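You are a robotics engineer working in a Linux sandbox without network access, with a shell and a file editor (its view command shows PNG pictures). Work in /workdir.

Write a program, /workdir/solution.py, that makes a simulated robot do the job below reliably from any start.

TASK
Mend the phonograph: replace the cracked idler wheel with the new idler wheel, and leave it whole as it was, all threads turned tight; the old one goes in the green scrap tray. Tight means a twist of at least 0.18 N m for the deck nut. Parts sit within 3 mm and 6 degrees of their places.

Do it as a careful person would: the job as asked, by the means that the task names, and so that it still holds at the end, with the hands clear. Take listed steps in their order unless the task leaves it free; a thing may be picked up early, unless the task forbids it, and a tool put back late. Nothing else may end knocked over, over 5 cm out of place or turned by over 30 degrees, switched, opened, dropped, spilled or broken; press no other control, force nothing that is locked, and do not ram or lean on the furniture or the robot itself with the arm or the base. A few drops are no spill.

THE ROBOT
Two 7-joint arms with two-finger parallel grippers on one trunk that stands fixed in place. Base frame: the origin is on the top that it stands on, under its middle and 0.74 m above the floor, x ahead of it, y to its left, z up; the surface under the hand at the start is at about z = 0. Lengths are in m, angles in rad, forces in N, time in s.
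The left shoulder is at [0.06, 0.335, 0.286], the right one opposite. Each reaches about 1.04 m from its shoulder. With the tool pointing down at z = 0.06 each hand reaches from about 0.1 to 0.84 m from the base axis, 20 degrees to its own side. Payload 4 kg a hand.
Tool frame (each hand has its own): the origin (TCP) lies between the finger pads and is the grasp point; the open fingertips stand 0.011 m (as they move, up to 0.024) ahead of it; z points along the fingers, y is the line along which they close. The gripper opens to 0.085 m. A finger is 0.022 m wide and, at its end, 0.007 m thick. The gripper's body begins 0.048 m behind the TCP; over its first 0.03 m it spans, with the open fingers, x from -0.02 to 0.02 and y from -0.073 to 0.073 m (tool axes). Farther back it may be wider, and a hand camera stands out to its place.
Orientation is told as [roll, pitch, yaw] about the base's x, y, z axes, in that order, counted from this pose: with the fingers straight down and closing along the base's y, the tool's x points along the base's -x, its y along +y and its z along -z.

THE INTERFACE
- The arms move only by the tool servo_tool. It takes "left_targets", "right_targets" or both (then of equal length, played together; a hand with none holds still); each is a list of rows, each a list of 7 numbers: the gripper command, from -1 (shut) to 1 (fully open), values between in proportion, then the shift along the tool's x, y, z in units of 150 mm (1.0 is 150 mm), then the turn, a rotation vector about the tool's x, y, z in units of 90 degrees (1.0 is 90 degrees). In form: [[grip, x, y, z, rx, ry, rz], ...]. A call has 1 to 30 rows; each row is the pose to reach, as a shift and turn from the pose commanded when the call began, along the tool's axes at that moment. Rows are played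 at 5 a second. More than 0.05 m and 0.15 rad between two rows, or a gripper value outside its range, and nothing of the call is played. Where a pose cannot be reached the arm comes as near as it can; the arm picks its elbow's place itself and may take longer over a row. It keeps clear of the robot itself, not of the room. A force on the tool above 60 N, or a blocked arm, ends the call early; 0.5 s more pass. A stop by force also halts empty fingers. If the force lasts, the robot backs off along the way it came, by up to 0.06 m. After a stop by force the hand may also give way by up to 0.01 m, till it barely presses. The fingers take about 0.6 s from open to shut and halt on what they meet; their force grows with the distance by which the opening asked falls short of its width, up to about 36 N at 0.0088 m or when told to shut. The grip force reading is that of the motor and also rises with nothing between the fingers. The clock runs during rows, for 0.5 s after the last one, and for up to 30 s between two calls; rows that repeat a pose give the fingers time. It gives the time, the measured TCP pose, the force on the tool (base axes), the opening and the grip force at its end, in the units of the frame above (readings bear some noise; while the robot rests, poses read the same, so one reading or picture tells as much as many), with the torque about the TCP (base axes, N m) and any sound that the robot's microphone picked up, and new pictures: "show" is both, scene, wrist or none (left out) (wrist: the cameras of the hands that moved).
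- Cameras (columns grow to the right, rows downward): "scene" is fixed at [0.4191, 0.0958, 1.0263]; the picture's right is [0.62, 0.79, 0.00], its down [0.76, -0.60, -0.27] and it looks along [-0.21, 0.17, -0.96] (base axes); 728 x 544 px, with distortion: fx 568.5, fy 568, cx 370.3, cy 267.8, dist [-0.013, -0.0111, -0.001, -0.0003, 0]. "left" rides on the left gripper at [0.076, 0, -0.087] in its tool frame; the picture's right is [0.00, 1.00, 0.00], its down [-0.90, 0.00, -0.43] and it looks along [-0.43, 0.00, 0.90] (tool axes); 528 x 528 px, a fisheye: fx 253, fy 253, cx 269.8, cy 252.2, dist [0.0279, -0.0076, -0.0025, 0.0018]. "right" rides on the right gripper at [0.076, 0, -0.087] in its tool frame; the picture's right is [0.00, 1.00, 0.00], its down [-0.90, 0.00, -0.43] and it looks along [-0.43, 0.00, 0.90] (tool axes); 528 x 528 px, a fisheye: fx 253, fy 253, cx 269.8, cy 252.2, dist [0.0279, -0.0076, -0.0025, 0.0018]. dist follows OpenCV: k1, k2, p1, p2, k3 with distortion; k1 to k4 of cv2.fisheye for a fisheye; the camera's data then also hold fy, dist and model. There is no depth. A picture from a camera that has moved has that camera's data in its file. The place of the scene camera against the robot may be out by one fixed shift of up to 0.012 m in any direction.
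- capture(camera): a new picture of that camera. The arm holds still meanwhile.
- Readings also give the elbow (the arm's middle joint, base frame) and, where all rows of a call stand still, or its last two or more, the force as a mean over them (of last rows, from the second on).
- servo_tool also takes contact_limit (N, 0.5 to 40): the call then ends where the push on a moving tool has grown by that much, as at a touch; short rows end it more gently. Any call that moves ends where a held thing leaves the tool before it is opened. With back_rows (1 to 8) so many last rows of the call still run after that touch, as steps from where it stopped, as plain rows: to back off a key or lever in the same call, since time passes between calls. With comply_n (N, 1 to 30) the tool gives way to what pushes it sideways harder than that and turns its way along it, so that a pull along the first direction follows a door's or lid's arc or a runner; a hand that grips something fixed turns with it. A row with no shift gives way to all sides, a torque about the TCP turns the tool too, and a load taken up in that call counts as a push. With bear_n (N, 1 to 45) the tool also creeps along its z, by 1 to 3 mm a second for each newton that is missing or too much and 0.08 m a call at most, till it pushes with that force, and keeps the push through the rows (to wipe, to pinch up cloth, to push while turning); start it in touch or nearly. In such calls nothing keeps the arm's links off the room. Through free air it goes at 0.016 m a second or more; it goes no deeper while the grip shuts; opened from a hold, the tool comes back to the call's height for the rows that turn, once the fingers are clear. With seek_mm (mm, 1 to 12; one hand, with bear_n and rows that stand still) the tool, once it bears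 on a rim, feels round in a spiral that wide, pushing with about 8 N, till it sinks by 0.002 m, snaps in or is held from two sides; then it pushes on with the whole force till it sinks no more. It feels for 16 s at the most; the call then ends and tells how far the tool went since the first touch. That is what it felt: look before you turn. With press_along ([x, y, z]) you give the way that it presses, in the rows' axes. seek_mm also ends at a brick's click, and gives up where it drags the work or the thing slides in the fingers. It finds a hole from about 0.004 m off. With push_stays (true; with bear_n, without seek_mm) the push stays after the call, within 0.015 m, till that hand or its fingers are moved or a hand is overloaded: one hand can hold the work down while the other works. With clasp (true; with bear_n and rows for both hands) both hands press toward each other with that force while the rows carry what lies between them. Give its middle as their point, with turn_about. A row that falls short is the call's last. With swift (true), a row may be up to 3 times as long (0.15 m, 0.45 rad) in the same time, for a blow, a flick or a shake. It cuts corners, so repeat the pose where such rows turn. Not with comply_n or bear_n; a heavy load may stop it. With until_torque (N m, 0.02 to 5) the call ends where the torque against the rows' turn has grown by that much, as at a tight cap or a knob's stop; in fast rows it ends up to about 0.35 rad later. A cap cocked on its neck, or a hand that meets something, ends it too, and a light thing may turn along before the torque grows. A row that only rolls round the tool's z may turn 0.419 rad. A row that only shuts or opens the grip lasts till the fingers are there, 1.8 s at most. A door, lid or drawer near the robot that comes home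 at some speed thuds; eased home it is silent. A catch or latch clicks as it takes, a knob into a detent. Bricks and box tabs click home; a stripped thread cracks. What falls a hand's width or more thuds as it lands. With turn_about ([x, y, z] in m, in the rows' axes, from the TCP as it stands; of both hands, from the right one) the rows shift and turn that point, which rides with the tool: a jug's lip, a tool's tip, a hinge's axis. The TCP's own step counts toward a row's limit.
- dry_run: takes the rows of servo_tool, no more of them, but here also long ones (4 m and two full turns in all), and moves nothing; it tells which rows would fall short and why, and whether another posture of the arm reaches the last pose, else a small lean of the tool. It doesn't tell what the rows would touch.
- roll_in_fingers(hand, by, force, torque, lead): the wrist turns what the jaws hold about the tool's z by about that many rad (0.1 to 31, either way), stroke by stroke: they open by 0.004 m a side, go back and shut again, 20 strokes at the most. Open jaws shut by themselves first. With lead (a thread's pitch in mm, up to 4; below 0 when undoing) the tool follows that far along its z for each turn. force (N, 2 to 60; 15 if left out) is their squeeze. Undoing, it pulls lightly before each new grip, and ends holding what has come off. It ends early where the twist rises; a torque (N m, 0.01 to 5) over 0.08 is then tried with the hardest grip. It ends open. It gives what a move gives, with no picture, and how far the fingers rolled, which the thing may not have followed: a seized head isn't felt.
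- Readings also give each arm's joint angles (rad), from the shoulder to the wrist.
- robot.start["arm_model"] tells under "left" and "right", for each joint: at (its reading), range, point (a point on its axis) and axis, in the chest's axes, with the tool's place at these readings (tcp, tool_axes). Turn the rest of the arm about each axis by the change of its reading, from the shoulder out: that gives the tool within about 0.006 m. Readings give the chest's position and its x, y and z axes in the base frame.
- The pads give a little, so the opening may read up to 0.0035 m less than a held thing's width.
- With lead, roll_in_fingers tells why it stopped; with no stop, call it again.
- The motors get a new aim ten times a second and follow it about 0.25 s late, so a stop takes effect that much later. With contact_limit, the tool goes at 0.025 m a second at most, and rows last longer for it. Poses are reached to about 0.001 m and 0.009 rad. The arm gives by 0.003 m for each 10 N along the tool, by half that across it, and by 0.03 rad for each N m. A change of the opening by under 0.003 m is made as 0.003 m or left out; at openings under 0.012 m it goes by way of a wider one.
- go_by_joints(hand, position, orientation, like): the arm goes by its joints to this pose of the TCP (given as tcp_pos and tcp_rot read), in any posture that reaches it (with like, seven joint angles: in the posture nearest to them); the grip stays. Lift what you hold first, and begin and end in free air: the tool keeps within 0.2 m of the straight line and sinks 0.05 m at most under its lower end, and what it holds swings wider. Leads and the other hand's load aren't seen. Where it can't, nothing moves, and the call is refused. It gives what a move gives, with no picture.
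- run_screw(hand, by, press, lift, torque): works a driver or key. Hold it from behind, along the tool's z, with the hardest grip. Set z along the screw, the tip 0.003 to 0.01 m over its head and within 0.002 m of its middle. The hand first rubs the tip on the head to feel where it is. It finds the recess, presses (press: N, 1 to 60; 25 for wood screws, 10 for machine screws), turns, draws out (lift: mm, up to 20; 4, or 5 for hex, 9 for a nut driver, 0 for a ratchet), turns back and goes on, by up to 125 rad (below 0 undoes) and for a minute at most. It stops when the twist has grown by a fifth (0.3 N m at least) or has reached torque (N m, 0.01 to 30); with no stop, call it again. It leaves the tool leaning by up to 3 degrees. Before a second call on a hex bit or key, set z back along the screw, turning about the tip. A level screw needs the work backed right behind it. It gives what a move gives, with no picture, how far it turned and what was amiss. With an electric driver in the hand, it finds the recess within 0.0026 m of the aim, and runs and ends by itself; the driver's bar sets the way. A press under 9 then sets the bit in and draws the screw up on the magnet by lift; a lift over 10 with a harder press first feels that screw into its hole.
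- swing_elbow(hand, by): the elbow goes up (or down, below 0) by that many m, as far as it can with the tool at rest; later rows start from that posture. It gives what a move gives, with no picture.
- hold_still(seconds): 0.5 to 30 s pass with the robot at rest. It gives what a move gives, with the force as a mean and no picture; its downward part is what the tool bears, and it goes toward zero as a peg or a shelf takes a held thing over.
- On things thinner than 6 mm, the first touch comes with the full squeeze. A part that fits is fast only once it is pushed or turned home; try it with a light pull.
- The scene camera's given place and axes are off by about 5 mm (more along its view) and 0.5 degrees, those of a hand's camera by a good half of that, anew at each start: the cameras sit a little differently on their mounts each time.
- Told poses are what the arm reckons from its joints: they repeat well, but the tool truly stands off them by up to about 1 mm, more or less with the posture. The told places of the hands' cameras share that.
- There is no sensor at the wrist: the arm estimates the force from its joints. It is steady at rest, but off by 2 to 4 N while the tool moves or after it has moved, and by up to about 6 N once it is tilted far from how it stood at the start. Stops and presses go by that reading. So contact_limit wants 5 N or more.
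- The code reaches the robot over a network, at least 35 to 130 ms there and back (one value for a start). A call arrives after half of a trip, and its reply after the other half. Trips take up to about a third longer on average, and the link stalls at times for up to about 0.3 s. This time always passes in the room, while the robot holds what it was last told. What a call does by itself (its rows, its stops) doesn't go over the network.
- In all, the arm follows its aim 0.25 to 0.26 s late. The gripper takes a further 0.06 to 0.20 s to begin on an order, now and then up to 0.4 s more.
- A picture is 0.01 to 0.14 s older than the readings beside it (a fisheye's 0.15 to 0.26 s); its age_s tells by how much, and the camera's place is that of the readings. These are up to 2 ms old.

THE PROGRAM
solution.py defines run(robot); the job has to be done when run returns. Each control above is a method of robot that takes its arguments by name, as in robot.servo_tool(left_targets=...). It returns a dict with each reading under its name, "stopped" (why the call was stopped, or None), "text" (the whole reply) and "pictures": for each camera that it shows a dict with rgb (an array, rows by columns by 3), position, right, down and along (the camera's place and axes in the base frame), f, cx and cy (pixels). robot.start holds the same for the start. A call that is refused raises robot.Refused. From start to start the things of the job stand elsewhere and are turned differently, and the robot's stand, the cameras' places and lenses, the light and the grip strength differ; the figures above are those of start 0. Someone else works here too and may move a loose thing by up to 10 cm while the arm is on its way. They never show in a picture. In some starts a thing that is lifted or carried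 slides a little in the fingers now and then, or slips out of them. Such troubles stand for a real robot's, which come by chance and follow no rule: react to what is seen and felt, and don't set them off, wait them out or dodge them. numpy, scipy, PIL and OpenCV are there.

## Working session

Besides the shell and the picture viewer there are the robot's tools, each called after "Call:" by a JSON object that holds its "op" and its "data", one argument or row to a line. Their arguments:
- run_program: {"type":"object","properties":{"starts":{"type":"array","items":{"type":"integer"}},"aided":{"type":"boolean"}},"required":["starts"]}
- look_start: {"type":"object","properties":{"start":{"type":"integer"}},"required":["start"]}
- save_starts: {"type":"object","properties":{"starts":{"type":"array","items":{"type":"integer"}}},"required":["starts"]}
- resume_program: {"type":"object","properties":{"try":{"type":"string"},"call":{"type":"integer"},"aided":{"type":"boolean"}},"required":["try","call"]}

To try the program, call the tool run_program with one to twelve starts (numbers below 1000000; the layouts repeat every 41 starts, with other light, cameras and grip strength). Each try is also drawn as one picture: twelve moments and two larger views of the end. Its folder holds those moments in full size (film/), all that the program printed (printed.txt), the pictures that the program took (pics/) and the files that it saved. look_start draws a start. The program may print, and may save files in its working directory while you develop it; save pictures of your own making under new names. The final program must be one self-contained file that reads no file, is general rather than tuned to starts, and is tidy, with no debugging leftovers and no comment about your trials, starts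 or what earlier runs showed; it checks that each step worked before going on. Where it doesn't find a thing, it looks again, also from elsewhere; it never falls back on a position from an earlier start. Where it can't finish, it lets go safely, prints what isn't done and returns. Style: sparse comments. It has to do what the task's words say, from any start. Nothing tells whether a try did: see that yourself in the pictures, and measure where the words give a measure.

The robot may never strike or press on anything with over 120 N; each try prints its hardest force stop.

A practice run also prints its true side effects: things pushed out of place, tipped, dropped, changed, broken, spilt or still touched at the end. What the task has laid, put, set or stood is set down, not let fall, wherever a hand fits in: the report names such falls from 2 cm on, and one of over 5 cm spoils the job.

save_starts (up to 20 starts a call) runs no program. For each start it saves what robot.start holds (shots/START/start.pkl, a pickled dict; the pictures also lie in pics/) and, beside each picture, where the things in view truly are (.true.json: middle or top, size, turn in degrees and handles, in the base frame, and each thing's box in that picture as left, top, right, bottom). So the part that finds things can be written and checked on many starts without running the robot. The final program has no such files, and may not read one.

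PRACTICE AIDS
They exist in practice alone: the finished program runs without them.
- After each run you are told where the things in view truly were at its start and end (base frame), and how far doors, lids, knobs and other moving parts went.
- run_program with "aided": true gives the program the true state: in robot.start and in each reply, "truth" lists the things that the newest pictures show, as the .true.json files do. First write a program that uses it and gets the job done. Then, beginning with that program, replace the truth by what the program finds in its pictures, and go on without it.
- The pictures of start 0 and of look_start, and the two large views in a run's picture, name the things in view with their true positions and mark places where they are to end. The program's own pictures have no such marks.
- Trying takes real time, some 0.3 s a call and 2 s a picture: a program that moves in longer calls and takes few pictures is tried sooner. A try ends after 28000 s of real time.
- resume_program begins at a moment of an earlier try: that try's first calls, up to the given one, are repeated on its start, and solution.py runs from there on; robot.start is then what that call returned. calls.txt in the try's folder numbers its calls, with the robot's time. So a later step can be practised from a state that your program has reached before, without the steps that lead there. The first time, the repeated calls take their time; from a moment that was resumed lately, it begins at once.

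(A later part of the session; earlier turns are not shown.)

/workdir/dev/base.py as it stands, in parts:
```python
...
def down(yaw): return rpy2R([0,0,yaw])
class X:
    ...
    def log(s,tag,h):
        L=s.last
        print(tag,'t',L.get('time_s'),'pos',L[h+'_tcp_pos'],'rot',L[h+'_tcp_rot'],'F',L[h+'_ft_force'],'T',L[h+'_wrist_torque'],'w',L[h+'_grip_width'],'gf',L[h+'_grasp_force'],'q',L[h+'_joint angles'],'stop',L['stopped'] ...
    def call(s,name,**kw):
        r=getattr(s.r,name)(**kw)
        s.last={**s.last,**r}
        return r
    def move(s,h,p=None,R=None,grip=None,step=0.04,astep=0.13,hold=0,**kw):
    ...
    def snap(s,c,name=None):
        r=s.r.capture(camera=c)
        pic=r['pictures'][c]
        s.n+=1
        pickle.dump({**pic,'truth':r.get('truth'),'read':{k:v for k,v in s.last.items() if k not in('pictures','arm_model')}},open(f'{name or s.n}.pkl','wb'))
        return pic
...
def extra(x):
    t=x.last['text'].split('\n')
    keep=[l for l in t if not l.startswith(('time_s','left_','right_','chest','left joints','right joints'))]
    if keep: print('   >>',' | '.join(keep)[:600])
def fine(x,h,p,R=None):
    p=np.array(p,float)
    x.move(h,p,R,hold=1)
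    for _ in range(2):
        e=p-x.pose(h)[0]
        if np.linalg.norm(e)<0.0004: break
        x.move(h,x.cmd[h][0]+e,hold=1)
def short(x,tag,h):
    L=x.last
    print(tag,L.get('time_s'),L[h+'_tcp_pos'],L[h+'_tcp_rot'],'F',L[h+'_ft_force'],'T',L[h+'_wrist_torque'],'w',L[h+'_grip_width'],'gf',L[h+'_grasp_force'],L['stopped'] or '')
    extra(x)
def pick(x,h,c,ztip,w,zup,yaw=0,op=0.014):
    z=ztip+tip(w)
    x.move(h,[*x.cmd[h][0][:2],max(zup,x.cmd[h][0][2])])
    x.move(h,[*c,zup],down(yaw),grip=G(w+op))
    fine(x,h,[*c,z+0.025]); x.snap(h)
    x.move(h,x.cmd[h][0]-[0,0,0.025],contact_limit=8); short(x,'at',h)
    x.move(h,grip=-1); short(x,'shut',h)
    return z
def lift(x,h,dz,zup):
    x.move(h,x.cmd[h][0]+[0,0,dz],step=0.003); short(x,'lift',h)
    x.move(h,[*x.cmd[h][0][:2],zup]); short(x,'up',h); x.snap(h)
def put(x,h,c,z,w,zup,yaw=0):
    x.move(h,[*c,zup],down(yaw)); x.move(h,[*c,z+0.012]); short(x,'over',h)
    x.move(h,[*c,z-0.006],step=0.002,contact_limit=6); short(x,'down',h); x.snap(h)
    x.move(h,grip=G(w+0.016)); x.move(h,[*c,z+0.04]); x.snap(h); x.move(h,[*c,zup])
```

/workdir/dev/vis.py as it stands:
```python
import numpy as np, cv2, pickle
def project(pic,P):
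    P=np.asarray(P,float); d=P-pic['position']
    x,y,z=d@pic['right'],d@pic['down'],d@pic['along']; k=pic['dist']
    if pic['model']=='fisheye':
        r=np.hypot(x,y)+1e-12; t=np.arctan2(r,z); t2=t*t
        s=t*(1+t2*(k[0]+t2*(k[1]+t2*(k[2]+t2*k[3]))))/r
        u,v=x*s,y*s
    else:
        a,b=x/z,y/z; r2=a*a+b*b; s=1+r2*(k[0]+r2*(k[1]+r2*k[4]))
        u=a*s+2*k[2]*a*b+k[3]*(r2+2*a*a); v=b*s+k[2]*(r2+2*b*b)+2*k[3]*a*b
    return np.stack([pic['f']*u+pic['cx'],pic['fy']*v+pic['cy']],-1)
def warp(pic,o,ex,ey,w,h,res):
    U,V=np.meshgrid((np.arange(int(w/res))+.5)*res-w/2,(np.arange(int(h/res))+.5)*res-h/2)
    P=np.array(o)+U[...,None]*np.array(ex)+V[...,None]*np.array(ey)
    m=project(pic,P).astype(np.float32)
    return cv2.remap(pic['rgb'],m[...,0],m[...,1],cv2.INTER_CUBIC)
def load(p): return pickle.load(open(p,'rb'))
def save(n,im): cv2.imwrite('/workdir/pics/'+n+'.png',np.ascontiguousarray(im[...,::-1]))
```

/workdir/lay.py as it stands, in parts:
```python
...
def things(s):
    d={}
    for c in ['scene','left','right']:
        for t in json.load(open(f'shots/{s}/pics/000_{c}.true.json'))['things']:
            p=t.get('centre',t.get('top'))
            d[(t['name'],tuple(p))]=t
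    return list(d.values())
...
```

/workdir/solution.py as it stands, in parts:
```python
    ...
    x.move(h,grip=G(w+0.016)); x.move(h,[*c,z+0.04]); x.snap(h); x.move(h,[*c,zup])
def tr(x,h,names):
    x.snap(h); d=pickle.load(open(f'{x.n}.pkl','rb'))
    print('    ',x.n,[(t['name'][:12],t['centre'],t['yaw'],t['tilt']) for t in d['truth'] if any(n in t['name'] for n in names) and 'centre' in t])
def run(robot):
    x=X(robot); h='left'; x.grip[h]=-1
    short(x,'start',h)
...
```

Call:
{"op": "resume_program", "data": {
  "try": "runs/007_start3",
  "call": 101,
  "aided": true
}}

```text
start 3: the program ran to its end; ended at 528 s after 12 calls; force stops 0; side effects: rp nut2 is still touched; picture: runs/008_start3/film.png
truly, at the start (base frame, m): phonograph case middle [0.392, 0.161, 0.053], turned -170.0 degrees; new idler wheel middle [0.591, 0.03, 0.009], turned 20.0 degrees; deck plate middle [0.417, 0.161, 0.064], turned -170.0 degrees; turntable platter middle [0.417, 0.161, 0.079], turned -170.0 degrees; singles adaptor ring middle [0.417, 0.161, 0.086], turned -170.0 degrees; deck nut middle [0.516, 0.1, 0.067], turned -170.0 degrees; deck nut middle [0.318, 0.222, 0.067], turned -170.0 degrees; spindle cap middle [0.417, 0.161, 0.104], turned -170.0 degrees; green scrap tray top [0.132, 0.0, 0.004], turned -5.0 degrees; leaflet middle [0.523, -0.249, 0.133], turned 164.0 degrees; scrap tray middle [0.132, 0.0, 0.011], turned 175.0 degrees
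truly, at the end (base frame, m): phonograph case middle [0.392, 0.161, 0.053], turned -170.0 degrees; new idler wheel middle [0.591, 0.03, 0.009], turned 20.0 degrees; deck plate middle [0.417, 0.161, 0.064], turned -170.0 degrees; turntable platter middle [0.68, 0.25, 0.017], turned -170.0 degrees; singles adaptor ring middle [0.46, 0.331, 0.008], turned -170.0 degrees; deck nut middle [0.37, 0.339, 0.008], turned 23.0 degrees; deck nut middle [0.318, 0.221, 0.123], turned -108.0 degrees; spindle cap middle [0.55, 0.33, 0.008], turned -170.0 degrees; green scrap tray top [0.132, 0.0, 0.004], turned -5.0 degrees; scrap tray middle [0.132, 0.0, 0.011], turned 175.0 degrees; leaflet middle [0.523, -0.249, 0.133], turned 164.0 degrees
start 521.1 [0.3183, 0.221, 0.1021] [-0.01, -0.003, 0.859] F [-0.5, 0.0, -0.2] T [-0.03, 0.02, -0.17] w 0.0241 gf 39.7 
   >> taken
up 522.0 [0.3181, 0.2207, 0.1049] [-0.01, -0.003, 0.859] F [-1.3, 0.0, -0.4] T [-0.04, -0.09, -0.15] w 0.0241 gf 39.1 
     1 [('phonograph c', [0.392, 0.161, 0.053], -170.0, 0), ('deck nut', [0.37, 0.339, 0.008], 23.0, 0), ('deck nut', [0.318, 0.221, 0.08], -108.0, 0)]
up 523.1 [0.318, 0.2212, 0.1078] [-0.01, -0.003, 0.859] F [-0.6, -0.1, -0.1] T [0.08, -0.03, -0.13] w 0.0241 gf 39.9 
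     2 [('phonograph c', [0.392, 0.161, 0.053], -170.0, 0), ('deck nut', [0.37, 0.339, 0.008], 23.0, 0), ('deck nut', [0.318, 0.221, 0.084], -108.0, 0)]
up 524.1 [0.3182, 0.2214, 0.1105] [-0.01, -0.005, 0.859] F [0.0, 0.0, -1.3] T [0.06, 0.03, -0.11] w 0.0241 gf 39.7 
     3 [('phonograph c', [0.392, 0.161, 0.053], -170.0, 0), ('deck nut', [0.37, 0.339, 0.008], 23.0, 0), ('deck nut', [0.318, 0.222, 0.086], -108.0, 0)]
up 525.1 [0.3179, 0.2213, 0.1138] [-0.01, -0.003, 0.859] F [0.2, 0.2, -1.1] T [0.0, 0.03, -0.15] w 0.0241 gf 40.6 
     4 [('phonograph c', [0.392, 0.161, 0.053], -170.0, 0), ('deck nut', [0.37, 0.339, 0.008], 23.0, 0), ('deck nut', [0.318, 0.222, 0.089], -108.0, 0)]
up 526.2 [0.3179, 0.2215, 0.1166] [-0.01, -0.003, 0.859] F [-0.4, -0.4, -1.4] T [0.07, -0.07, -0.25] w 0.0241 gf 39.7 
     5 [('phonograph c', [0.392, 0.161, 0.053], -170.0, 0), ('deck nut', [0.37, 0.339, 0.008], 23.0, 0), ('deck nut', [0.318, 0.222, 0.092], -108.0, 0)]
up 528.0 [0.3178, 0.2208, 0.1473] [-0.01, -0.005, 0.859] F [-1.8, -1.3, 0.1] T [0.14, -0.34, -0.22] w 0.0241 gf 39.8 
     6 [('phonograph c', [0.392, 0.161, 0.053], -170.0, 0), ('deck nut', [0.37, 0.339, 0.008], 23.0, 0), ('deck nut', [0.318, 0.221, 0.123], -108.0, 0)]
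```

```bash
cd /workdir; cat runs/008_start3/printed.txt | cut -c1-260
```

```text
start 521.1 [0.3183, 0.221, 0.1021] [-0.01, -0.003, 0.859] F [-0.5, 0.0, -0.2] T [-0.03, 0.02, -0.17] w 0.0241 gf 39.7 
   >> taken
up 522.0 [0.3181, 0.2207, 0.1049] [-0.01, -0.003, 0.859] F [-1.3, 0.0, -0.4] T [-0.04, -0.09, -0.15] w 0.0241 gf 39.1 
     1 [('phonograph c', [0.392, 0.161, 0.053], -170.0, 0), ('deck nut', [0.37, 0.339, 0.008], 23.0, 0), ('deck nut', [0.318, 0.221, 0.08], -108.0, 0)]
up 523.1 [0.318, 0.2212, 0.1078] [-0.01, -0.003, 0.859] F [-0.6, -0.1, -0.1] T [0.08, -0.03, -0.13] w 0.0241 gf 39.9 
     2 [('phonograph c', [0.392, 0.161, 0.053], -170.0, 0), ('deck nut', [0.37, 0.339, 0.008], 23.0, 0), ('deck nut', [0.318, 0.221, 0.084], -108.0, 0)]
up 524.1 [0.3182, 0.2214, 0.1105] [-0.01, -0.005, 0.859] F [0.0, 0.0, -1.3] T [0.06, 0.03, -0.11] w 0.0241 gf 39.7 
     3 [('phonograph c', [0.392, 0.161, 0.053], -170.0, 0), ('deck nut', [0.37, 0.339, 0.008], 23.0, 0), ('deck nut', [0.318, 0.222, 0.086], -108.0, 0)]
up 525.1 [0.3179, 0.2213, 0.1138] [-0.01, -0.003, 0.859] F [0.2, 0.2, -1.1] T [0.0, 0.03, -0.15] w 0.0241 gf 40.6 
     4 [('phonograph c', [0.392, 0.161, 0.053], -170.0, 0), ('deck nut', [0.37, 0.339, 0.008], 23.0, 0), ('deck nut', [0.318, 0.222, 0.089], -108.0, 0)]
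up 526.2 [0.3179, 0.2215, 0.1166] [-0.01, -0.003, 0.859] F [-0.4, -0.4, -1.4] T [0.07, -0.07, -0.25] w 0.0241 gf 39.7 
     5 [('phonograph c', [0.392, 0.161, 0.053], -170.0, 0), ('deck nut', [0.37, 0.339, 0.008], 23.0, 0), ('deck nut', [0.318, 0.222, 0.092], -108.0, 0)]
up 528.0 [0.3178, 0.2208, 0.1473] [-0.01, -0.005, 0.859] F [-1.8, -1.3, 0.1] T [0.14, -0.34, -0.22] w 0.0241 gf 39.8 
     6 [('phonograph c', [0.392, 0.161, 0.053], -170.0, 0), ('deck nut', [0.37, 0.339, 0.008], 23.0, 0), ('deck nut', [0.318, 0.221, 0.123], -108.0, 0)]
```

```bash
cd /workdir && python3 - <<'E'
s=open('dev/base.py').read()
s=s.replace("if keep: print('   >>',' | '.join(keep)[:600])","keep=[l for l in keep if not l.startswith('stopped in')]\n    if keep: print('   >>',' | '.join(keep)[:400])")
s=s.replace("L['stopped'] or '')","(L['stopped'] or '')[:70])")
s+='''
def tr(x,h,names):
    x.snap(h); d=pickle.load(open(f'{x.n}.pkl','rb'))
    print('    ',x.n,[(t['name'][:12],t['centre'],t['yaw'],t['tilt']) for t in d['truth'] if any(n in t['name'] for n in names) and 'centre' in t])
'''
open('dev/base.py','w').write(s)
E
cat > dev/e6.py <<'E'
def run(robot):
    x=X(robot); h='left'; x.grip[h]=-1
    c=np.array([0.417,0.161]); 
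    x.move(h,R=down(0.3)); x.move(h,[0.36,0.25,0.15],down(-0.9))
    put(x,h,[0.41,0.325],0.0868-0.059,0.026,0.15,yaw=-0.9); x.log('q',h)
    print('DECK'); z=pick(x,h,c,0.061,0.036,0.16,yaw=-1.3); x.log('q',h)
    for k in range(4):
        x.move(h,x.cmd[h][0]+[0,0,0.003],hold=1); short(x,'up',h)
    if x.last['left_ft_force'][2]<-8: return
    lift(x,h,0.05,0.16); tr(x,h,['deck p','case'])
    x.move(h,[0.68,0.25,0.16]); short(x,'away',h)
    h='right'
    x.move(h,[0.4,0.0,0.3]); 
    for yaw in (0,-1.0,-2.2):
        x.move(h,[0.39,0.16,0.15],down(yaw),grip=1); x.log('q',h); x.snap(h)
    x.snap('scene'); print(x.r.capture(camera='right')['truth'])
E
cat dev/base.py dev/e6.py > solution.py
```

```text
(no output)
```

Call:
{"op": "resume_program", "data": {
  "try": "runs/008_start3",
  "call": 113,
  "aided": true
}}

```text
start 3: the program ran to its end; ended at 569 s after 36 calls; force stops 0; side effects: rp cover is still touched; picture: runs/009_start3/film.png
truly, at the start (base frame, m): phonograph case middle [0.392, 0.161, 0.053], turned -170.0 degrees; new idler wheel middle [0.591, 0.03, 0.009], turned 20.0 degrees; deck plate middle [0.417, 0.161, 0.064], turned -170.0 degrees; turntable platter middle [0.417, 0.161, 0.079], turned -170.0 degrees; singles adaptor ring middle [0.417, 0.161, 0.086], turned -170.0 degrees; deck nut middle [0.516, 0.1, 0.067], turned -170.0 degrees; deck nut middle [0.318, 0.222, 0.067], turned -170.0 degrees; spindle cap middle [0.417, 0.161, 0.104], turned -170.0 degrees; green scrap tray top [0.132, 0.0, 0.004], turned -5.0 degrees; leaflet middle [0.523, -0.249, 0.133], turned 164.0 degrees; scrap tray middle [0.132, 0.0, 0.011], turned 175.0 degrees
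truly, at the end (base frame, m): phonograph case middle [0.392, 0.161, 0.053], turned -170.0 degrees; new idler wheel middle [0.591, 0.03, 0.009], turned 20.0 degrees; deck plate middle [0.68, 0.249, 0.14], turned -170.0 degrees; turntable platter middle [0.68, 0.25, 0.017], turned -170.0 degrees; singles adaptor ring middle [0.46, 0.331, 0.008], turned -170.0 degrees; idler keeper cap middle [0.365, 0.151, 0.049], turned -170.0 degrees; deck nut middle [0.37, 0.339, 0.008], turned 23.0 degrees; deck nut middle [0.41, 0.326, 0.008], turned 151.0 degrees; spindle cap middle [0.55, 0.33, 0.008], turned -170.0 degrees; cracked idler wheel middle [0.365, 0.151, 0.034], turned -170.0 degrees; green scrap tray top [0.132, 0.0, 0.004], turned -5.0 degrees; leaflet middle [0.523, -0.249, 0.133], turned 164.0 degrees; scrap tray middle [0.132, 0.0, 0.011], turned 175.0 degrees
 0.14], -170.0, 0)]
away 559.0 [0.6795, 0.2502, 0.1592] [-0.001, 0.0, -1.302] F [-0.5, -0.7, -1.8] T [0.05, -0.12, -0.1] w 0.0356 gf 39.6 
q t 563.2 pos [0.3966, 0.0502, 0.2531] rot [0.0, 0.0, 0.0] F [-1.2, 1.0, 0.4] T [-0.22, -0.26, 0.08] w 0.0851 gf 0.0 q [0.819, 0.515, -0.044, 1.346, 0.023, 1.283, 2.281] stop None
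q t 566.2 pos [0.3959, 0.0501, 0.2524] rot [-0.002, 0.004, -0.998] F [-1.1, 0.3, 1.3] T [-0.01, -0.3, 0.01] w 0.0851 gf 0.0 q [0.953, 0.513, 0.183, 1.354, -0.098, 1.285, 1.379] stop None
q t 568.9 pos [0.3959, 0.05, 0.2525] rot [-0.004, 0.0, -2.201] F [-0.5, 0.6, 0.3] T [-0.07, -0.21, 0.06] w 0.0851 gf 0.1 q [1.117, 0.531, 0.461, 1.365, -0.239, 1.3, 0.293] stop None
[{'name': 'phonograph case', 'centre': [0.392, 0.161, 0.053], 'size': [0.27, 0.21, 0.105], 'yaw': -170.0, 'tilt': 0, 'foot_top_z': [0.0, 0.105]}, {'name': 'new idler wheel', 'centre': [0.591, 0.03, 0.009], 'size': [0.048, 0.048, 0.018], 'yaw': 20.0, 'tilt': 0, 'foot_top_z': [0.0, 0.018]}, {'name': 'deck plate', 'centre': [0.68, 0.249, 0.14], 'size': [0.21, 0.19, 0.018], 'yaw': -170.0, 'tilt': 0, 'foot_top_z': [0.131, 0.149]}, {'name': 'turntable platter', 'centre': [0.68, 0.25, 0.017], 'size': [0.17, 0.17, 0.034], 'yaw': -170.0, 'tilt': 0, 'foot_top_z': [0.0, 0.034]}, {'name': 'singles adaptor ring', 'centre': [0.46, 0.331, 0.008], 'size': [0.038, 0.038, 0.016], 'yaw': -170.0, 'tilt': 0, 'foot_top_z': [0.0, 0.016]}, {'name': 'idler keeper cap', 'centre': [0.365, 0.151, 0.049], 'size': [0.016, 0.016, 0.01], 'yaw': -170.0, 'tilt': 0, 'foot_top_z': [0.043, 0.054]}, {'name': 'deck nut', 'centre': [0.37, 0.339, 0.008], 'size': [0.026, 0.026, 0.015], 'yaw': 23.0, 'tilt': 0, 'foot_top_z': [0.0, 0.015]}, {'name': 'deck nut', 'centre': [0.41, 0.326, 0.008], 'size': [0.026, 0.026, 0.015], 'yaw': 151.0, 'tilt': 0, 'foot_top_z': [0.0, 0.015]}, {'name': 'spindle cap', 'centre': [0.55, 0.33, 0.008], 'size': [0.029, 0.029, 0.015], 'yaw': -170.0, 'tilt': 0, 'foot_top_z': [0.0, 0.015]}, {'name': 'cracked idler wheel', 'centre': [0.365, 0.151, 0.034], 'size': [0.048, 0.048, 0.018], 'yaw': -170.0, 'tilt': 0, 'foot_top_z': [0.025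, 0.043]}, {'name': 'green scrap tray', 'top': [0.132, 0.0, 0.004], 'size': [0.088, 0.088], 'yaw': -5.0}, {'name': 'leaflet', 'centre': [0.523, -0.249, 0.133], 'size': [0.42, 0.193, 0.265], 'yaw': 164.0, 'tilt': 0, 'foot_top_z': [0.0, 0.265]}, {'name': 'scrap tray', 'centre': [0.132, 0.0, 0.011], 'size': [0.1, 0.1, 0.022], 'yaw': 175.0, 'tilt': 0, 'foot_top_z': [0.0, 0.022]}]
```

```bash
cd /workdir; head -16 runs/009_start3/printed.txt | cut -c1-200
```

```text
over 534.7 [0.4094, 0.326, 0.0392] [0.002, -0.002, -0.895] F [0.1, -0.1, -0.7] T [-0.08, 0.01, 0.06] w 0.0241 gf 39.7 
down 536.5 [0.4102, 0.3255, 0.0318] [0.002, 0.0, -0.895] F [-1.3, -0.1, 0.7] T [-0.07, -0.25, 0.08] w 0.0241 gf 40.2 stopped in row 6 (left hand): the force on the tool changed by as much
q t 539.5 pos [0.4103, 0.3248, 0.1499] rot [0.003, -0.002, -0.897] F [-1.8, -0.9, 0.4] T [0.13, -0.26, -0.06] w 0.0419 gf 0.2 q [0.951, 0.688, 1.436, 2.087, -0.789, 1.094, -1.37] stop None
DECK
at 546.5 [0.417, 0.1612, 0.0838] [-0.001, 0.002, -1.302] F [-0.5, -0.1, -0.5] T [-0.07, -0.07, 0.1] w 0.0502 gf 0.2 
shut 548.2 [0.4171, 0.1615, 0.084] [-0.001, 0.0, -1.302] F [-0.5, 0.0, 5.1] T [-0.13, 0.5, 0.07] w 0.0356 gf 40.1 
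q t 548.2 pos [0.4171, 0.1615, 0.084] rot [-0.001, 0.0, -1.302] F [-0.5, 0.0, 5.1] T [-0.13, 0.5, 0.07] w 0.0356 gf 40.1 q [1.201, 0.836, 1.21, 2.019, -0.953, 1.016, -1.344] stop None
up 549.1 [0.4172, 0.1613, 0.0863] [-0.001, 0.002, -1.302] F [-1.0, -0.3, -2.2] T [-0.12, -0.2, -0.07] w 0.0356 gf 39.3 
up 550.1 [0.417, 0.1609, 0.0896] [-0.001, 0.002, -1.302] F [-1.9, 0.2, -2.3] T [-0.2, -0.22, -0.18] w 0.0356 gf 39.6 
up 551.1 [0.4171, 0.1615, 0.0931] [-0.001, 0.002, -1.302] F [-0.8, 0.9, -2.0] T [-0.15, -0.11, -0.19] w 0.0356 gf 39.4 
up 552.0 [0.4171, 0.1617, 0.0961] [-0.001, 0.002, -1.302] F [-0.1, -0.2, -1.6] T [0.0, -0.06, -0.16] w 0.0356 gf 39.6 
lift 556.0 [0.4175, 0.1608, 0.1462] [-0.001, 0.0, -1.302] F [-0.2, -0.6, -3.1] T [0.16, -0.02, -0.16] w 0.0356 gf 39.5 
up 556.8 [0.4174, 0.1611, 0.16] [-0.001, 0.0, -1.302] F [-1.6, 0.8, -1.9] T [-0.05, -0.24, -0.22] w 0.0356 gf 39.4 
     5 [('phonograph c', [0.392, 0.161, 0.053], -170.0, 0), ('deck plate', [0.418, 0.16, 0.14], -170.0, 0)]
away 559.0 [0.6795, 0.2502, 0.1592] [-0.001, 0.0, -1.302] F [-0.5, -0.7, -1.8] T [0.05, -0.12, -0.1] w 0.0356 gf 39.6 
q t 563.2 pos [0.3966, 0.0502, 0.2531] rot [0.0, 0.0, 0.0] F [-1.2, 1.0, 0.4] T [-0.22, -0.26, 0.08] w 0.0851 gf 0.0 q [0.819, 0.515, -0.044, 1.346, 0.023, 1.283, 2.281] stop None
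```

```bash
cd /workdir; python3 -c "
import sys; sys.path.insert(0,'dev')
from vis import *
a=np.radians(-170); ex=[np.cos(a),np.sin(a),0]; ey=[np.sin(a),-np.cos(a),0]
ims=[warp(load(f'runs/009_start3/{i}.pkl'),[0.392,0.161,0.035],ex,ey,.32,.26,.0005) for i in (6,7,8,9)]
save('a',np.vstack([np.hstack(ims[i:i+2]) for i in (0,2)]))
"
```

```text
(no output)
```

View /workdir/pics/a.png

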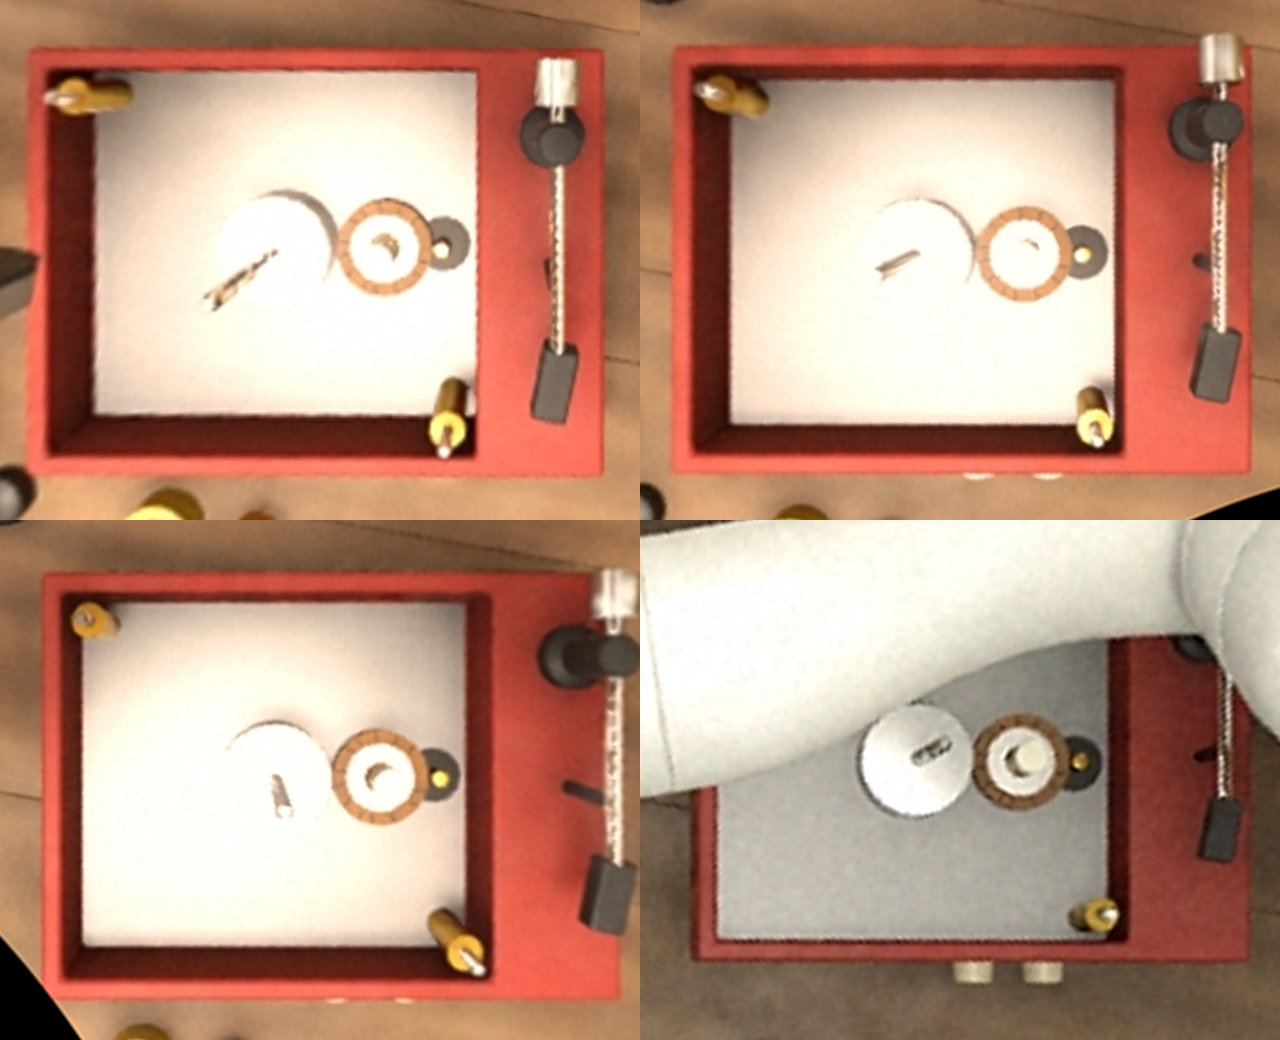

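```bash
cd /workdir && cat >> dev/base.py <<'E'
def wiggle(x,h,amp=0.003):
    p=x.cmd[h][0].copy()
    for d in ([1,0,0],[-1,0,0],[0,1,0],[0,-1,0]):
        x.move(h,p+amp*np.array(d),step=0.002,hold=2); short(x,'  wig',h)
    x.move(h,p,step=0.002)
E
cat > dev/e7.py <<'E'
def run(robot):
    x=X(robot); h='left'; x.grip[h]=-1
    c=np.array([0.365,0.151]); 
    x.move('right',[0.35,-0.3,0.42],down(-1.5))
    put(x,h,[0.78,0.0],0.084-0.055,0.036,0.16,yaw=-1.3)
    yaw=np.radians(-170)+np.pi+0.0; yaw=-2.967
    x.move(h,[0.45,0.2,0.2],down(-2)); x.move(h,[*c,0.16],down(yaw)); x.call('swing_elbow',hand=h,by=0.3); x.log('q',h); extra(x); x.snap(h)
    print('KEEPER'); z=pick(x,h,c,0.0455,0.016,0.16,yaw=yaw); x.log('q',h); x.snap(h)
    for k in range(6):
        x.move(h,x.cmd[h][0]+[0,0,0.002],hold=1); short(x,'up',h)
    lift(x,h,0.02,0.15); tr(x,h,['idler','case'])
    put(x,h,[0.45,-0.01],z-0.0435,0.016,0.15,yaw=yaw)
    print('OLD'); z=pick(x,h,c,0.0345,0.016,0.15,yaw=yaw); x.log('q',h); x.snap(h)
    x.move(h,x.cmd[h][0]+[0,0,0.003],hold=1); wiggle(x,h,0.002)
    lift(x,h,0.03,0.15); tr(x,h,['idler','case'])
    put(x,h,[0.132,0.0],z-0.025+0.004,0.016,0.15,yaw=-2.2); x.log('q',h)
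    x.move(h,[0.3,0.05,0.15]); x.move(h,[*c,0.13],down(yaw)); x.snap(h)
    print('NEW'); z=pick(x,h,[0.591,0.03],0.0095,0.016,0.15,yaw=yaw); x.snap(h)
    lift(x,h,0.01,0.15); x.move(h,[*c,0.15]); fine(x,h,[*c,z+0.025+0.032]); tr(x,h,['idler','case'])
    x.move(h,x.cmd[h][0]-[0,0,0.037],step=0.002,contact_limit=6); short(x,'down',h); tr(x,h,['idler','case'])
E
cat dev/base.py dev/e7.py > solution.py
```

```text
(no output)
```

Call:
{"op": "resume_program", "data": {
  "try": "runs/009_start3",
  "call": 149,
  "aided": true
}}

```text
start 3: the program ran to its end; ended at 669 s after 88 calls; force stops 1, the hardest at 73 N; side effects: rp idler is still touched; picture: runs/010_start3/film.png
truly, at the start (base frame, m): phonograph case middle [0.392, 0.161, 0.053], turned -170.0 degrees; new idler wheel middle [0.591, 0.03, 0.009], turned 20.0 degrees; deck plate middle [0.417, 0.161, 0.064], turned -170.0 degrees; turntable platter middle [0.417, 0.161, 0.079], turned -170.0 degrees; singles adaptor ring middle [0.417, 0.161, 0.086], turned -170.0 degrees; deck nut middle [0.516, 0.1, 0.067], turned -170.0 degrees; deck nut middle [0.318, 0.222, 0.067], turned -170.0 degrees; spindle cap middle [0.417, 0.161, 0.104], turned -170.0 degrees; green scrap tray top [0.132, 0.0, 0.004], turned -5.0 degrees; leaflet middle [0.523, -0.249, 0.133], turned 164.0 degrees; scrap tray middle [0.132, 0.0, 0.011], turned 175.0 degrees
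truly, at the end (base frame, m): phonograph case middle [0.392, 0.161, 0.053], turned -170.0 degrees; new idler wheel middle [0.365, 0.152, 0.034], turned 20.0 degrees; deck plate middle [0.737, 0.104, 0.018], turned -171.0 degrees; turntable platter middle [0.68, 0.25, 0.017], turned -170.0 degrees; singles adaptor ring middle [0.46, 0.331, 0.008], turned -170.0 degrees; idler keeper cap middle [0.451, -0.01, 0.005], turned -170.0 degrees; deck nut middle [0.37, 0.339, 0.008], turned 23.0 degrees; deck nut middle [0.41, 0.326, 0.008], turned 151.0 degrees; spindle cap middle [0.55, 0.33, 0.008], turned -170.0 degrees; cracked idler wheel middle [0.133, 0.001, 0.013], turned -126.0 degrees; green scrap tray top [0.132, 0.0, 0.004], turned -5.0 degrees; scrap tray middle [0.132, 0.0, 0.011], turned 175.0 degrees; leaflet middle [0.523, -0.249, 0.133], turned 164.0 degrees
0.07, -0.13] w 0.0158 gf 39.6 
   >> stops so far: 1, the hardest at 73 N
lift 634.6 [0.3644, 0.1519, 0.092] [-0.002, 0.002, -2.965] F [-0.7, 0.6, -1.1] T [-0.11, -0.18, -0.19] w 0.0158 gf 40.0 
   >> stops so far: 1, the hardest at 73 N
up 635.6 [0.3643, 0.1517, 0.1508] [-0.002, 0.003, -2.965] F [0.5, -0.5, -1.1] T [0.22, -0.01, -0.1] w 0.0158 gf 40.1 
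   >> stops so far: 1, the hardest at 73 N
     13 [('phonograph c', [0.392, 0.161, 0.053], -170.0, 0), ('new idler wh', [0.591, 0.03, 0.009], 20.0, 0), ('idler keeper', [0.451, -0.01, 0.005], -170.0, 0), ('cracked idle', [0.365, 0.152, 0.126], -170.0, 0)]
over 639.2 [0.1322, 0.0002, 0.0493] [0.003, -0.002, -2.197] F [-1.4, -0.5, -0.4] T [0.01, -0.21, -0.02] w 0.0158 gf 39.7 
   >> stops so far: 1, the hardest at 73 N
down 641.4 [0.1324, 0.0005, 0.0378] [0.003, 0.0, -2.197] F [-0.5, 0.8, 1.7] T [-0.08, -0.02, 0.0] w 0.0158 gf 39.9 stopped in row 8 (left hand): the force on the tool changed by as much
   >> stops so far: 1, the hardest at 73 N
q t 644.4 pos [0.1326, -0.0005, 0.1504] rot [0.003, -0.003, -2.199] F [-1.0, -0.6, -0.9] T [0.12, -0.11, -0.17] w 0.032 gf 0.0 q [2.131, 0.421, 1.033, 2.119, -0.485, 0.853, -1.749] stop None
NEW
at 655.6 [0.5908, 0.0298, 0.0334] [0.0, -0.002, -2.971] F [0.5, 0.5, 1.1] T [-0.02, 0.07, 0.0] w 0.032 gf 0.0 
   >> stops so far: 1, the hardest at 73 N
shut 656.7 [0.5907, 0.03, 0.0344] [0.0, -0.002, -2.971] F [-0.4, 0.4, 1.1] T [-0.03, -0.05, -0.05] w 0.0155 gf 40.0 
   >> stops so far: 1, the hardest at 73 N
lift 658.2 [0.5912, 0.0301, 0.0444] [0.0, 0.0, -2.971] F [-0.9, -0.4, -0.7] T [-0.09, -0.12, -0.07] w 0.0155 gf 39.9 
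   >> stops so far: 1, the hardest at 73 N
up 659.3 [0.5913, 0.0306, 0.1492] [0.0, -0.002, -2.971] F [1.0, -0.7, -1.1] T [0.12, 0.12, -0.07] w 0.0155 gf 39.9 
   >> stops so far: 1, the hardest at 73 N
     20 [('phonograph c', [0.392, 0.161, 0.053], -170.0, 0), ('new idler wh', [0.365, 0.151, 0.066], 20.0, 0), ('idler keeper', [0.451, -0.01, 0.005], -170.0, 0), ('cracked idle', [0.133, 0.001, 0.013], -126.0, 0)]
down 669.4 [0.3648, 0.1512, 0.0596] [-0.002, -0.002, -2.971] F [-0.5, -0.8, 0.3] T [0.13, -0.02, 0.01] w 0.0155 gf 39.9 stopped in row 19 (left hand): the force on the tool changed by as muc
   >> stops so far: 1, the hardest at 73 N
     21 [('phonograph c', [0.392, 0.161, 0.053], -170.0, 0), ('new idler wh', [0.365, 0.152, 0.034], 20.0, 0), ('idler keeper', [0.451, -0.01, 0.005], -170.0, 0), ('cracked idle', [0.133, 0.001, 0.013], -126.0, 0)]
```

```bash
cd /workdir; head -32 runs/010_start3/printed.txt | cut -c1-200
```

```text
over 576.0 [0.7368, 0.1044, 0.04] [0.005, -0.002, -1.302] F [-0.8, 0.1, -1.8] T [0.0, -0.1, -0.02] w 0.0356 gf 39.7 
down 577.5 [0.7367, 0.1041, 0.0382] [0.003, -0.002, -1.302] F [-1.4, 0.4, 0.6] T [-0.09, -0.27, 0.07] w 0.0356 gf 40.4 stopped in row 4 (left hand): the force on the tool changed by as much
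q t 590.0 pos [0.3312, 0.2261, 0.0816] rot [0.007, 0.011, -2.965] F [-0.4, 0.3, 1.1] T [-0.04, -0.01, -0.2] w 0.0521 gf 0.0 q [0.834, 0.419, 0.611, 2.351, -0.525, 0.487, 0.03] stop None
   >> left hand out of reach, approached as far as the arm can: row 1
KEEPER
at 597.0 [0.3647, 0.1514, 0.0699] [0.002, 0.009, -2.967] F [-0.1, -0.8, -0.1] T [0.15, -0.01, 0.2] w 0.0297 gf 0.0 
   >> stops so far: 1, the hardest at 73 N
shut 598.1 [0.3647, 0.1511, 0.0699] [0.002, 0.009, -2.967] F [0.0, -1.7, -0.1] T [0.09, 0.0, 0.19] w 0.0158 gf 39.8 
   >> stops so far: 1, the hardest at 73 N
q t 598.1 pos [0.3647, 0.1511, 0.0699] rot [0.002, 0.009, -2.967] F [0.0, -1.7, -0.1] T [0.09, 0.0, 0.19] w 0.0158 gf 39.8 q [0.955, 0.543, 0.578, 2.162, -0.541, 0.569, -0.155] stop None
up 599.1 [0.3647, 0.1511, 0.0699] [0.002, 0.01, -2.967] F [0.9, -1.4, -6.3] T [0.09, -0.03, 0.2] w 0.0158 gf 40.0 
   >> stops so far: 1, the hardest at 73 N
up 600.1 [0.3647, 0.1511, 0.0699] [0.002, 0.01, -2.967] F [1.6, -1.4, -13.0] T [0.09, -0.05, 0.2] w 0.0158 gf 40.4 
   >> stops so far: 1, the hardest at 73 N
up 601.1 [0.3652, 0.1508, 0.0761] [0.002, 0.01, -2.967] F [-1.6, -2.3, -0.2] T [0.35, -0.36, -0.03] w 0.0158 gf 39.8 
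   >> heard: pop | stops so far: 1, the hardest at 73 N
up 602.0 [0.3651, 0.1511, 0.0782] [0.002, 0.01, -2.967] F [-1.2, -1.0, -0.1] T [0.17, -0.26, -0.04] w 0.0158 gf 39.6 
   >> stops so far: 1, the hardest at 73 N
up 603.0 [0.365, 0.1513, 0.0799] [0.002, 0.01, -2.967] F [-0.3, -0.8, -0.3] T [0.16, -0.06, -0.09] w 0.0158 gf 39.7 
   >> stops so far: 1, the hardest at 73 N
up 604.0 [0.3651, 0.1514, 0.0821] [0.002, 0.01, -2.967] F [-0.7, -0.7, -1.1] T [0.18, -0.16, -0.13] w 0.0158 gf 39.5 
   >> stops so far: 1, the hardest at 73 N
lift 605.9 [0.3644, 0.1514, 0.1018] [0.002, 0.01, -2.967] F [-2.2, -0.3, -0.7] T [0.02, -0.37, -0.14] w 0.0158 gf 39.9 
   >> stops so far: 1, the hardest at 73 N
up 606.9 [0.3642, 0.1516, 0.1515] [0.002, 0.01, -2.967] F [0.0, 0.8, -0.6] T [-0.14, 0.04, -0.16] w 0.0158 gf 40.1 
   >> stops so far: 1, the hardest at 73 N
     7 [('phonograph c', [0.392, 0.161, 0.053], -170.0, 0), ('new idler wh', [0.591, 0.03, 0.009], 20.0, 0), ('idler keeper', [0.365, 0.152, 0.13], -170.0, 0), ('cracked idle', [0.365, 0.151, 0.034], 
over 610.0 [0.451, -0.0096, 0.0405] [0.007, 0.005, -2.965] F [-0.7, -0.6, 0.1] T [-0.01, -0.09, -0.05] w 0.0158 gf 40.0 
   >> stops so far: 1, the hardest at 73 N
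down 612.6 [0.4507, -0.0102, 0.0266] [0.005, 0.005, -2.965] F [-0.2, -0.5, 0.4] T [0.07, 0.12, 0.09] w 0.0158 gf 39.8 stopped in row 9 (left hand): the force on the tool changed by as much
   >> stops so far: 1, the hardest at 73 N
OLD
```

```bash
cd /workdir; grep -v 'stops so far' runs/010_start3/printed.txt | sed -n 21,29p | cut -c1-150; cat > dev/world.py <<'E'
import json,pickle,numpy as np,sys
sys.path.insert(0,'/workdir')
from lay import things
def world(s):
    d={t['name']:t for t in things(s)}
    c=np.array(d['deck plate']['centre'][:2]); a=np.radians(d['deck plate']['yaw'])
    R=np.array([[np.cos(a),-np.sin(a)],[np.sin(a),np.cos(a)]])
    return dict(c=c,yaw=a,n1=c+R@[-.087,.077],n2=c+R@[.087,-.077],pin=c+R@[.053,0],new=np.array(d['new idler wheel']['centre'][:2]),tray=np.array(d['green scrap tray']['top'][:2]),tray_yaw=np.radians(d['green scrap tray']['yaw']),leaf=d.get('leaflet'))
if __name__=='__main__':
    B={'L':np.array([.06,.33]),'R':np.array([.06,-.33])}
    for s in range(41):
        w=world(s); o=f'{s:2d} '
        for h in 'LR':
            o+=h+': '
            for k in ('c','n1','n2','pin','new','tray'):
                r=np.linalg.norm(w[k]-B[h]); o+=f"{r:.2f}{'*' if r<.255 or r>.70 else ' '}"
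            o+='  '
        o+='pole: '+' '.join(f"{k}={np.linalg.norm(w[k]):.2f}" for k in ('c','n1','n2','pin','new','tray') if np.linalg.norm(w[k])<.19)
        print(o)
E
python3 dev/world.py
```

```text
at 622.9 [0.3642, 0.1518, 0.0589] [-0.003, 0.002, -2.965] F [-1.1, 0.5, -0.5] T [-0.03, -0.08, 0.11] w 0.0317 gf 0.1 
shut 624.0 [0.3642, 0.1517, 0.0587] [-0.002, 0.002, -2.965] F [-1.3, 0.4, 0.0] T [-0.1, -0.15, 0.08] w 0.0158 gf 39.8 
q t 624.0 pos [0.3642, 0.1517, 0.0587] rot [-0.002, 0.002, -2.965] F [-1.3, 0.4, 0.0] T [-0.1, -0.15, 0.08] w 0.0158 gf 39.8 q [0.937, 0.572, 0.559, 2
  wig 626.4 [0.3648, 0.1511, 0.0612] [-0.003, -0.003, -2.967] F [-5.9, -0.8, 0.7] T [0.08, -0.13, -0.04] w 0.0158 gf 39.7 
  wig 628.0 [0.3639, 0.1517, 0.0624] [-0.002, 0.005, -2.966] F [1.4, -1.2, -1.1] T [0.14, -0.11, -0.1] w 0.0158 gf 39.7 
  wig 629.4 [0.364, 0.1518, 0.0621] [0.0, 0.002, -2.967] F [-1.1, -4.3, -1.0] T [0.03, -0.09, -0.11] w 0.0158 gf 39.4 
  wig 630.9 [0.3645, 0.1507, 0.0617] [-0.005, 0.002, -2.965] F [-2.2, 2.0, 0.8] T [0.1, -0.07, -0.13] w 0.0158 gf 39.6 
lift 634.6 [0.3644, 0.1519, 0.092] [-0.002, 0.002, -2.965] F [-0.7, 0.6, -1.1] T [-0.11, -0.18, -0.19] w 0.0158 gf 40.0 
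up 635.6 [0.3643, 0.1517, 0.1508] [-0.002, 0.003, -2.965] F [0.5, -0.5, -1.1] T [0.22, -0.01, -0.1] w 0.0158 gf 40.1 
 0 L: 0.29 0.25*0.35 0.28 0.42 0.20*  R: 0.54 0.45 0.63 0.59 0.24*0.79*  pole: new=0.10
 1 L: 0.65 0.76*0.54 0.61 0.71*0.44   R: 0.33 0.36 0.35 0.30 0.12*0.23*  pole: tray=0.13
 2 L: 0.55 0.63 0.48 0.49 0.60 0.30   R: 0.50 0.44 0.58 0.50 0.80*0.42   pole: 
 3 L: 0.39 0.51 0.28 0.35 0.61 0.34   R: 0.61 0.63 0.61 0.57 0.64 0.34   pole: tray=0.13
 4 L: 0.59 0.71*0.48 0.55 0.61 0.34   R: 0.52 0.54 0.51 0.48 0.73*0.58   pole: 
 5 L: 0.47 0.58 0.37 0.42 0.65 0.37   R: 0.52 0.49 0.57 0.50 0.68 0.31   pole: tray=0.15
 6 L: 0.49 0.46 0.54 0.54 0.16*0.74*  R: 0.30 0.42 0.18*0.26 0.51 0.26   pole: 
 7 L: 0.48 0.43 0.56 0.48 0.48 0.64   R: 0.31 0.26 0.38 0.36 0.18*0.59   pole: n1=0.18 new=0.16
 8 L: 0.48 0.59 0.38 0.43 0.65 0.18*  R: 0.69 0.70 0.70 0.65 0.67 0.63   pole: 
 9 L: 0.41 0.53 0.30 0.38 0.29 0.18*  R: 0.44 0.44 0.46 0.41 0.72*0.48   pole: tray=0.18
10 L: 0.35 0.24*0.46 0.40 0.58 0.55   R: 0.42 0.50 0.36 0.42 0.11*0.61   pole: 
11 L: 0.48 0.41 0.56 0.48 0.26 0.60   R: 0.27 0.26 0.33 0.32 0.45 0.57   pole: n1=0.14
12 L: 0.50 0.47 0.55 0.55 0.38 0.83*  R: 0.27 0.38 0.15*0.23*0.44 0.26   pole: 
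13 L: 0.52 0.62 0.42 0.47 0.74*0.27   R: 0.56 0.54 0.60 0.54 0.71*0.42   pole: tray=0.18
14 L: 0.43 0.53 0.36 0.38 0.68 0.41   R: 0.61 0.57 0.68 0.60 0.72*0.29   pole: 
15 L: 0.41 0.53 0.29 0.37 0.62 0.30   R: 0.51 0.52 0.52 0.48 0.68 0.37   pole: tray=0.13
16 L: 0.64 0.56 0.73*0.70 0.43 0.90*  R: 0.29 0.37 0.25*0.31 0.42 0.31   pole: 
17 L: 0.47 0.58 0.36 0.42 0.62 0.46   R: 0.61 0.61 0.63 0.58 0.53 0.31   pole: 
18 L: 0.50 0.61 0.39 0.47 0.67 0.27   R: 0.56 0.63 0.51 0.51 0.73*0.44   pole: 
19 L: 0.42 0.50 0.35 0.36 0.62 0.30   R: 0.60 0.53 0.67 0.59 0.72*0.39   pole: tray=0.16
20 L: 0.47 0.59 0.36 0.43 0.59 0.29   R: 0.58 0.61 0.58 0.54 0.46 0.39   pole: tray=0.15
21 L: 0.67 0.73*0.62 0.62 0.77*0.51   R: 0.22*0.15*0.32 0.23*0.12*0.16*  pole: tray=0.18
22 L: 0.54 0.48 0.61 0.59 0.35 0.80*  R: 0.29 0.40 0.19*0.27 0.43 0.26   pole: 
23 L: 0.57 0.68 0.45 0.54 0.68 0.35   R: 0.48 0.53 0.44 0.43 0.71*0.60   pole: 
24 L: 0.59 0.71*0.48 0.55 0.59 0.39   R: 0.49 0.52 0.48 0.44 0.71*0.58   pole: 
25 L: 0.48 0.60 0.37 0.45 0.63 0.20*  R: 0.42 0.45 0.42 0.38 0.61 0.47   pole: tray=0.18
26 L: 0.38 0.28 0.49 0.41 0.49 0.55   R: 0.32 0.38 0.30 0.35 0.18*0.53   pole: n1=0.12 new=0.15
27 L: 0.49 0.48 0.54 0.54 0.54 0.79*  R: 0.32 0.43 0.20*0.28 0.13*0.23*  pole: 
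28 L: 0.48 0.59 0.39 0.43 0.67 0.32   R: 0.56 0.54 0.61 0.54 0.84*0.38   pole: tray=0.18
29 L: 0.24*0.34 0.18*0.24*0.27 0.31   R: 0.70 0.80*0.60 0.65 0.90*0.39   pole: tray=0.19
30 L: 0.44 0.55 0.32 0.40 0.61 0.31   R: 0.63 0.68 0.60 0.58 0.78*0.37   pole: tray=0.14
31 L: 0.53 0.64 0.43 0.48 0.78*0.27   R: 0.56 0.54 0.60 0.54 0.69 0.40   pole: tray=0.14
32 L: 0.51 0.60 0.43 0.46 0.64 0.31   R: 0.50 0.45 0.56 0.49 0.79*0.38   pole: tray=0.15
33 L: 0.46 0.57 0.36 0.44 0.67 0.32   R: 0.57 0.64 0.51 0.51 0.51 0.37   pole: tray=0.15
34 L: 0.22*0.32 0.14*0.21*0.17*0.12*  R: 0.69 0.78*0.60 0.63 0.83*0.54   pole: 
35 L: 0.38 0.49 0.26 0.34 0.59 0.17*  R: 0.55 0.57 0.56 0.52 0.77*0.50   pole: 
36 L: 0.44 0.53 0.36 0.38 0.53 0.20*  R: 0.63 0.58 0.69 0.61 0.43 0.49   pole: 
37 L: 0.42 0.52 0.32 0.37 0.72*0.33   R: 0.66 0.65 0.69 0.63 0.78*0.36   pole: tray=0.16
38 L: 0.46 0.38 0.55 0.47 0.50 0.66   R: 0.25*0.28 0.28 0.29 0.18*0.45   pole: n1=0.10 new=0.16
39 L: 0.42 0.54 0.31 0.38 0.66 0.34   R: 0.66 0.68 0.66 0.62 0.55 0.38   pole: 
40 L: 0.45 0.55 0.36 0.44 0.63 0.28   R: 0.58 0.67 0.51 0.53 0.47 0.42   pole: tray=0.19
```

```bash
cd /workdir; python3 -c "
import sys; sys.path.insert(0,'dev')
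from vis import *
# pick views from +x and +-y; warp on vertical planes through origin
L=[]
for s in range(41):
    p=load(f'shots/{s}/start.pkl')['pictures']['scene']; c=p['position']; uv=project(p,[0,0,0.1])
    el=np.degrees(np.arctan2(c[2],np.hypot(*c[:2])))
    if 0<uv[0]<728 and 0<uv[1]<544 and el<60: L.append((s,round(el),round(np.degrees(np.arctan2(c[1],c[0])))))
print(L)
ims=[]
for s in (7,6,29,22):
    p=load(f'shots/{s}/start.pkl')['pictures']['scene']; c=p['position']
    d=np.array([c[0],c[1],0]);d/=np.linalg.norm(d); ex=np.array([-d[1],d[0],0])
    im=warp(p,[0,0,0.25],ex,[0,0,-1],.4,.7,.001).copy()
    for z in range(0,7): 
        for u in (-1,0,1): cv2.circle(im,(200+u*100,600-z*100),2,(255,255,0),-1)
    cv2.putText(im,f'{s} {ex.round(2)}',(5,20),0,.6,(0,255,255),2); ims.append(im)
save('a',np.hstack(ims))
"
```

```text
[(2, 59, 16), (3, 58, 27), (4, 55, 37), (5, 54, 21), (6, 54, 135), (7, 35, -18), (9, 41, 19), (11, 43, -27), (14, 59, 16), (18, 59, 23), (28, 59, 27), (35, 56, 44), (37, 39, 31), (39, 57, 22), (40, 55, 17)]
```

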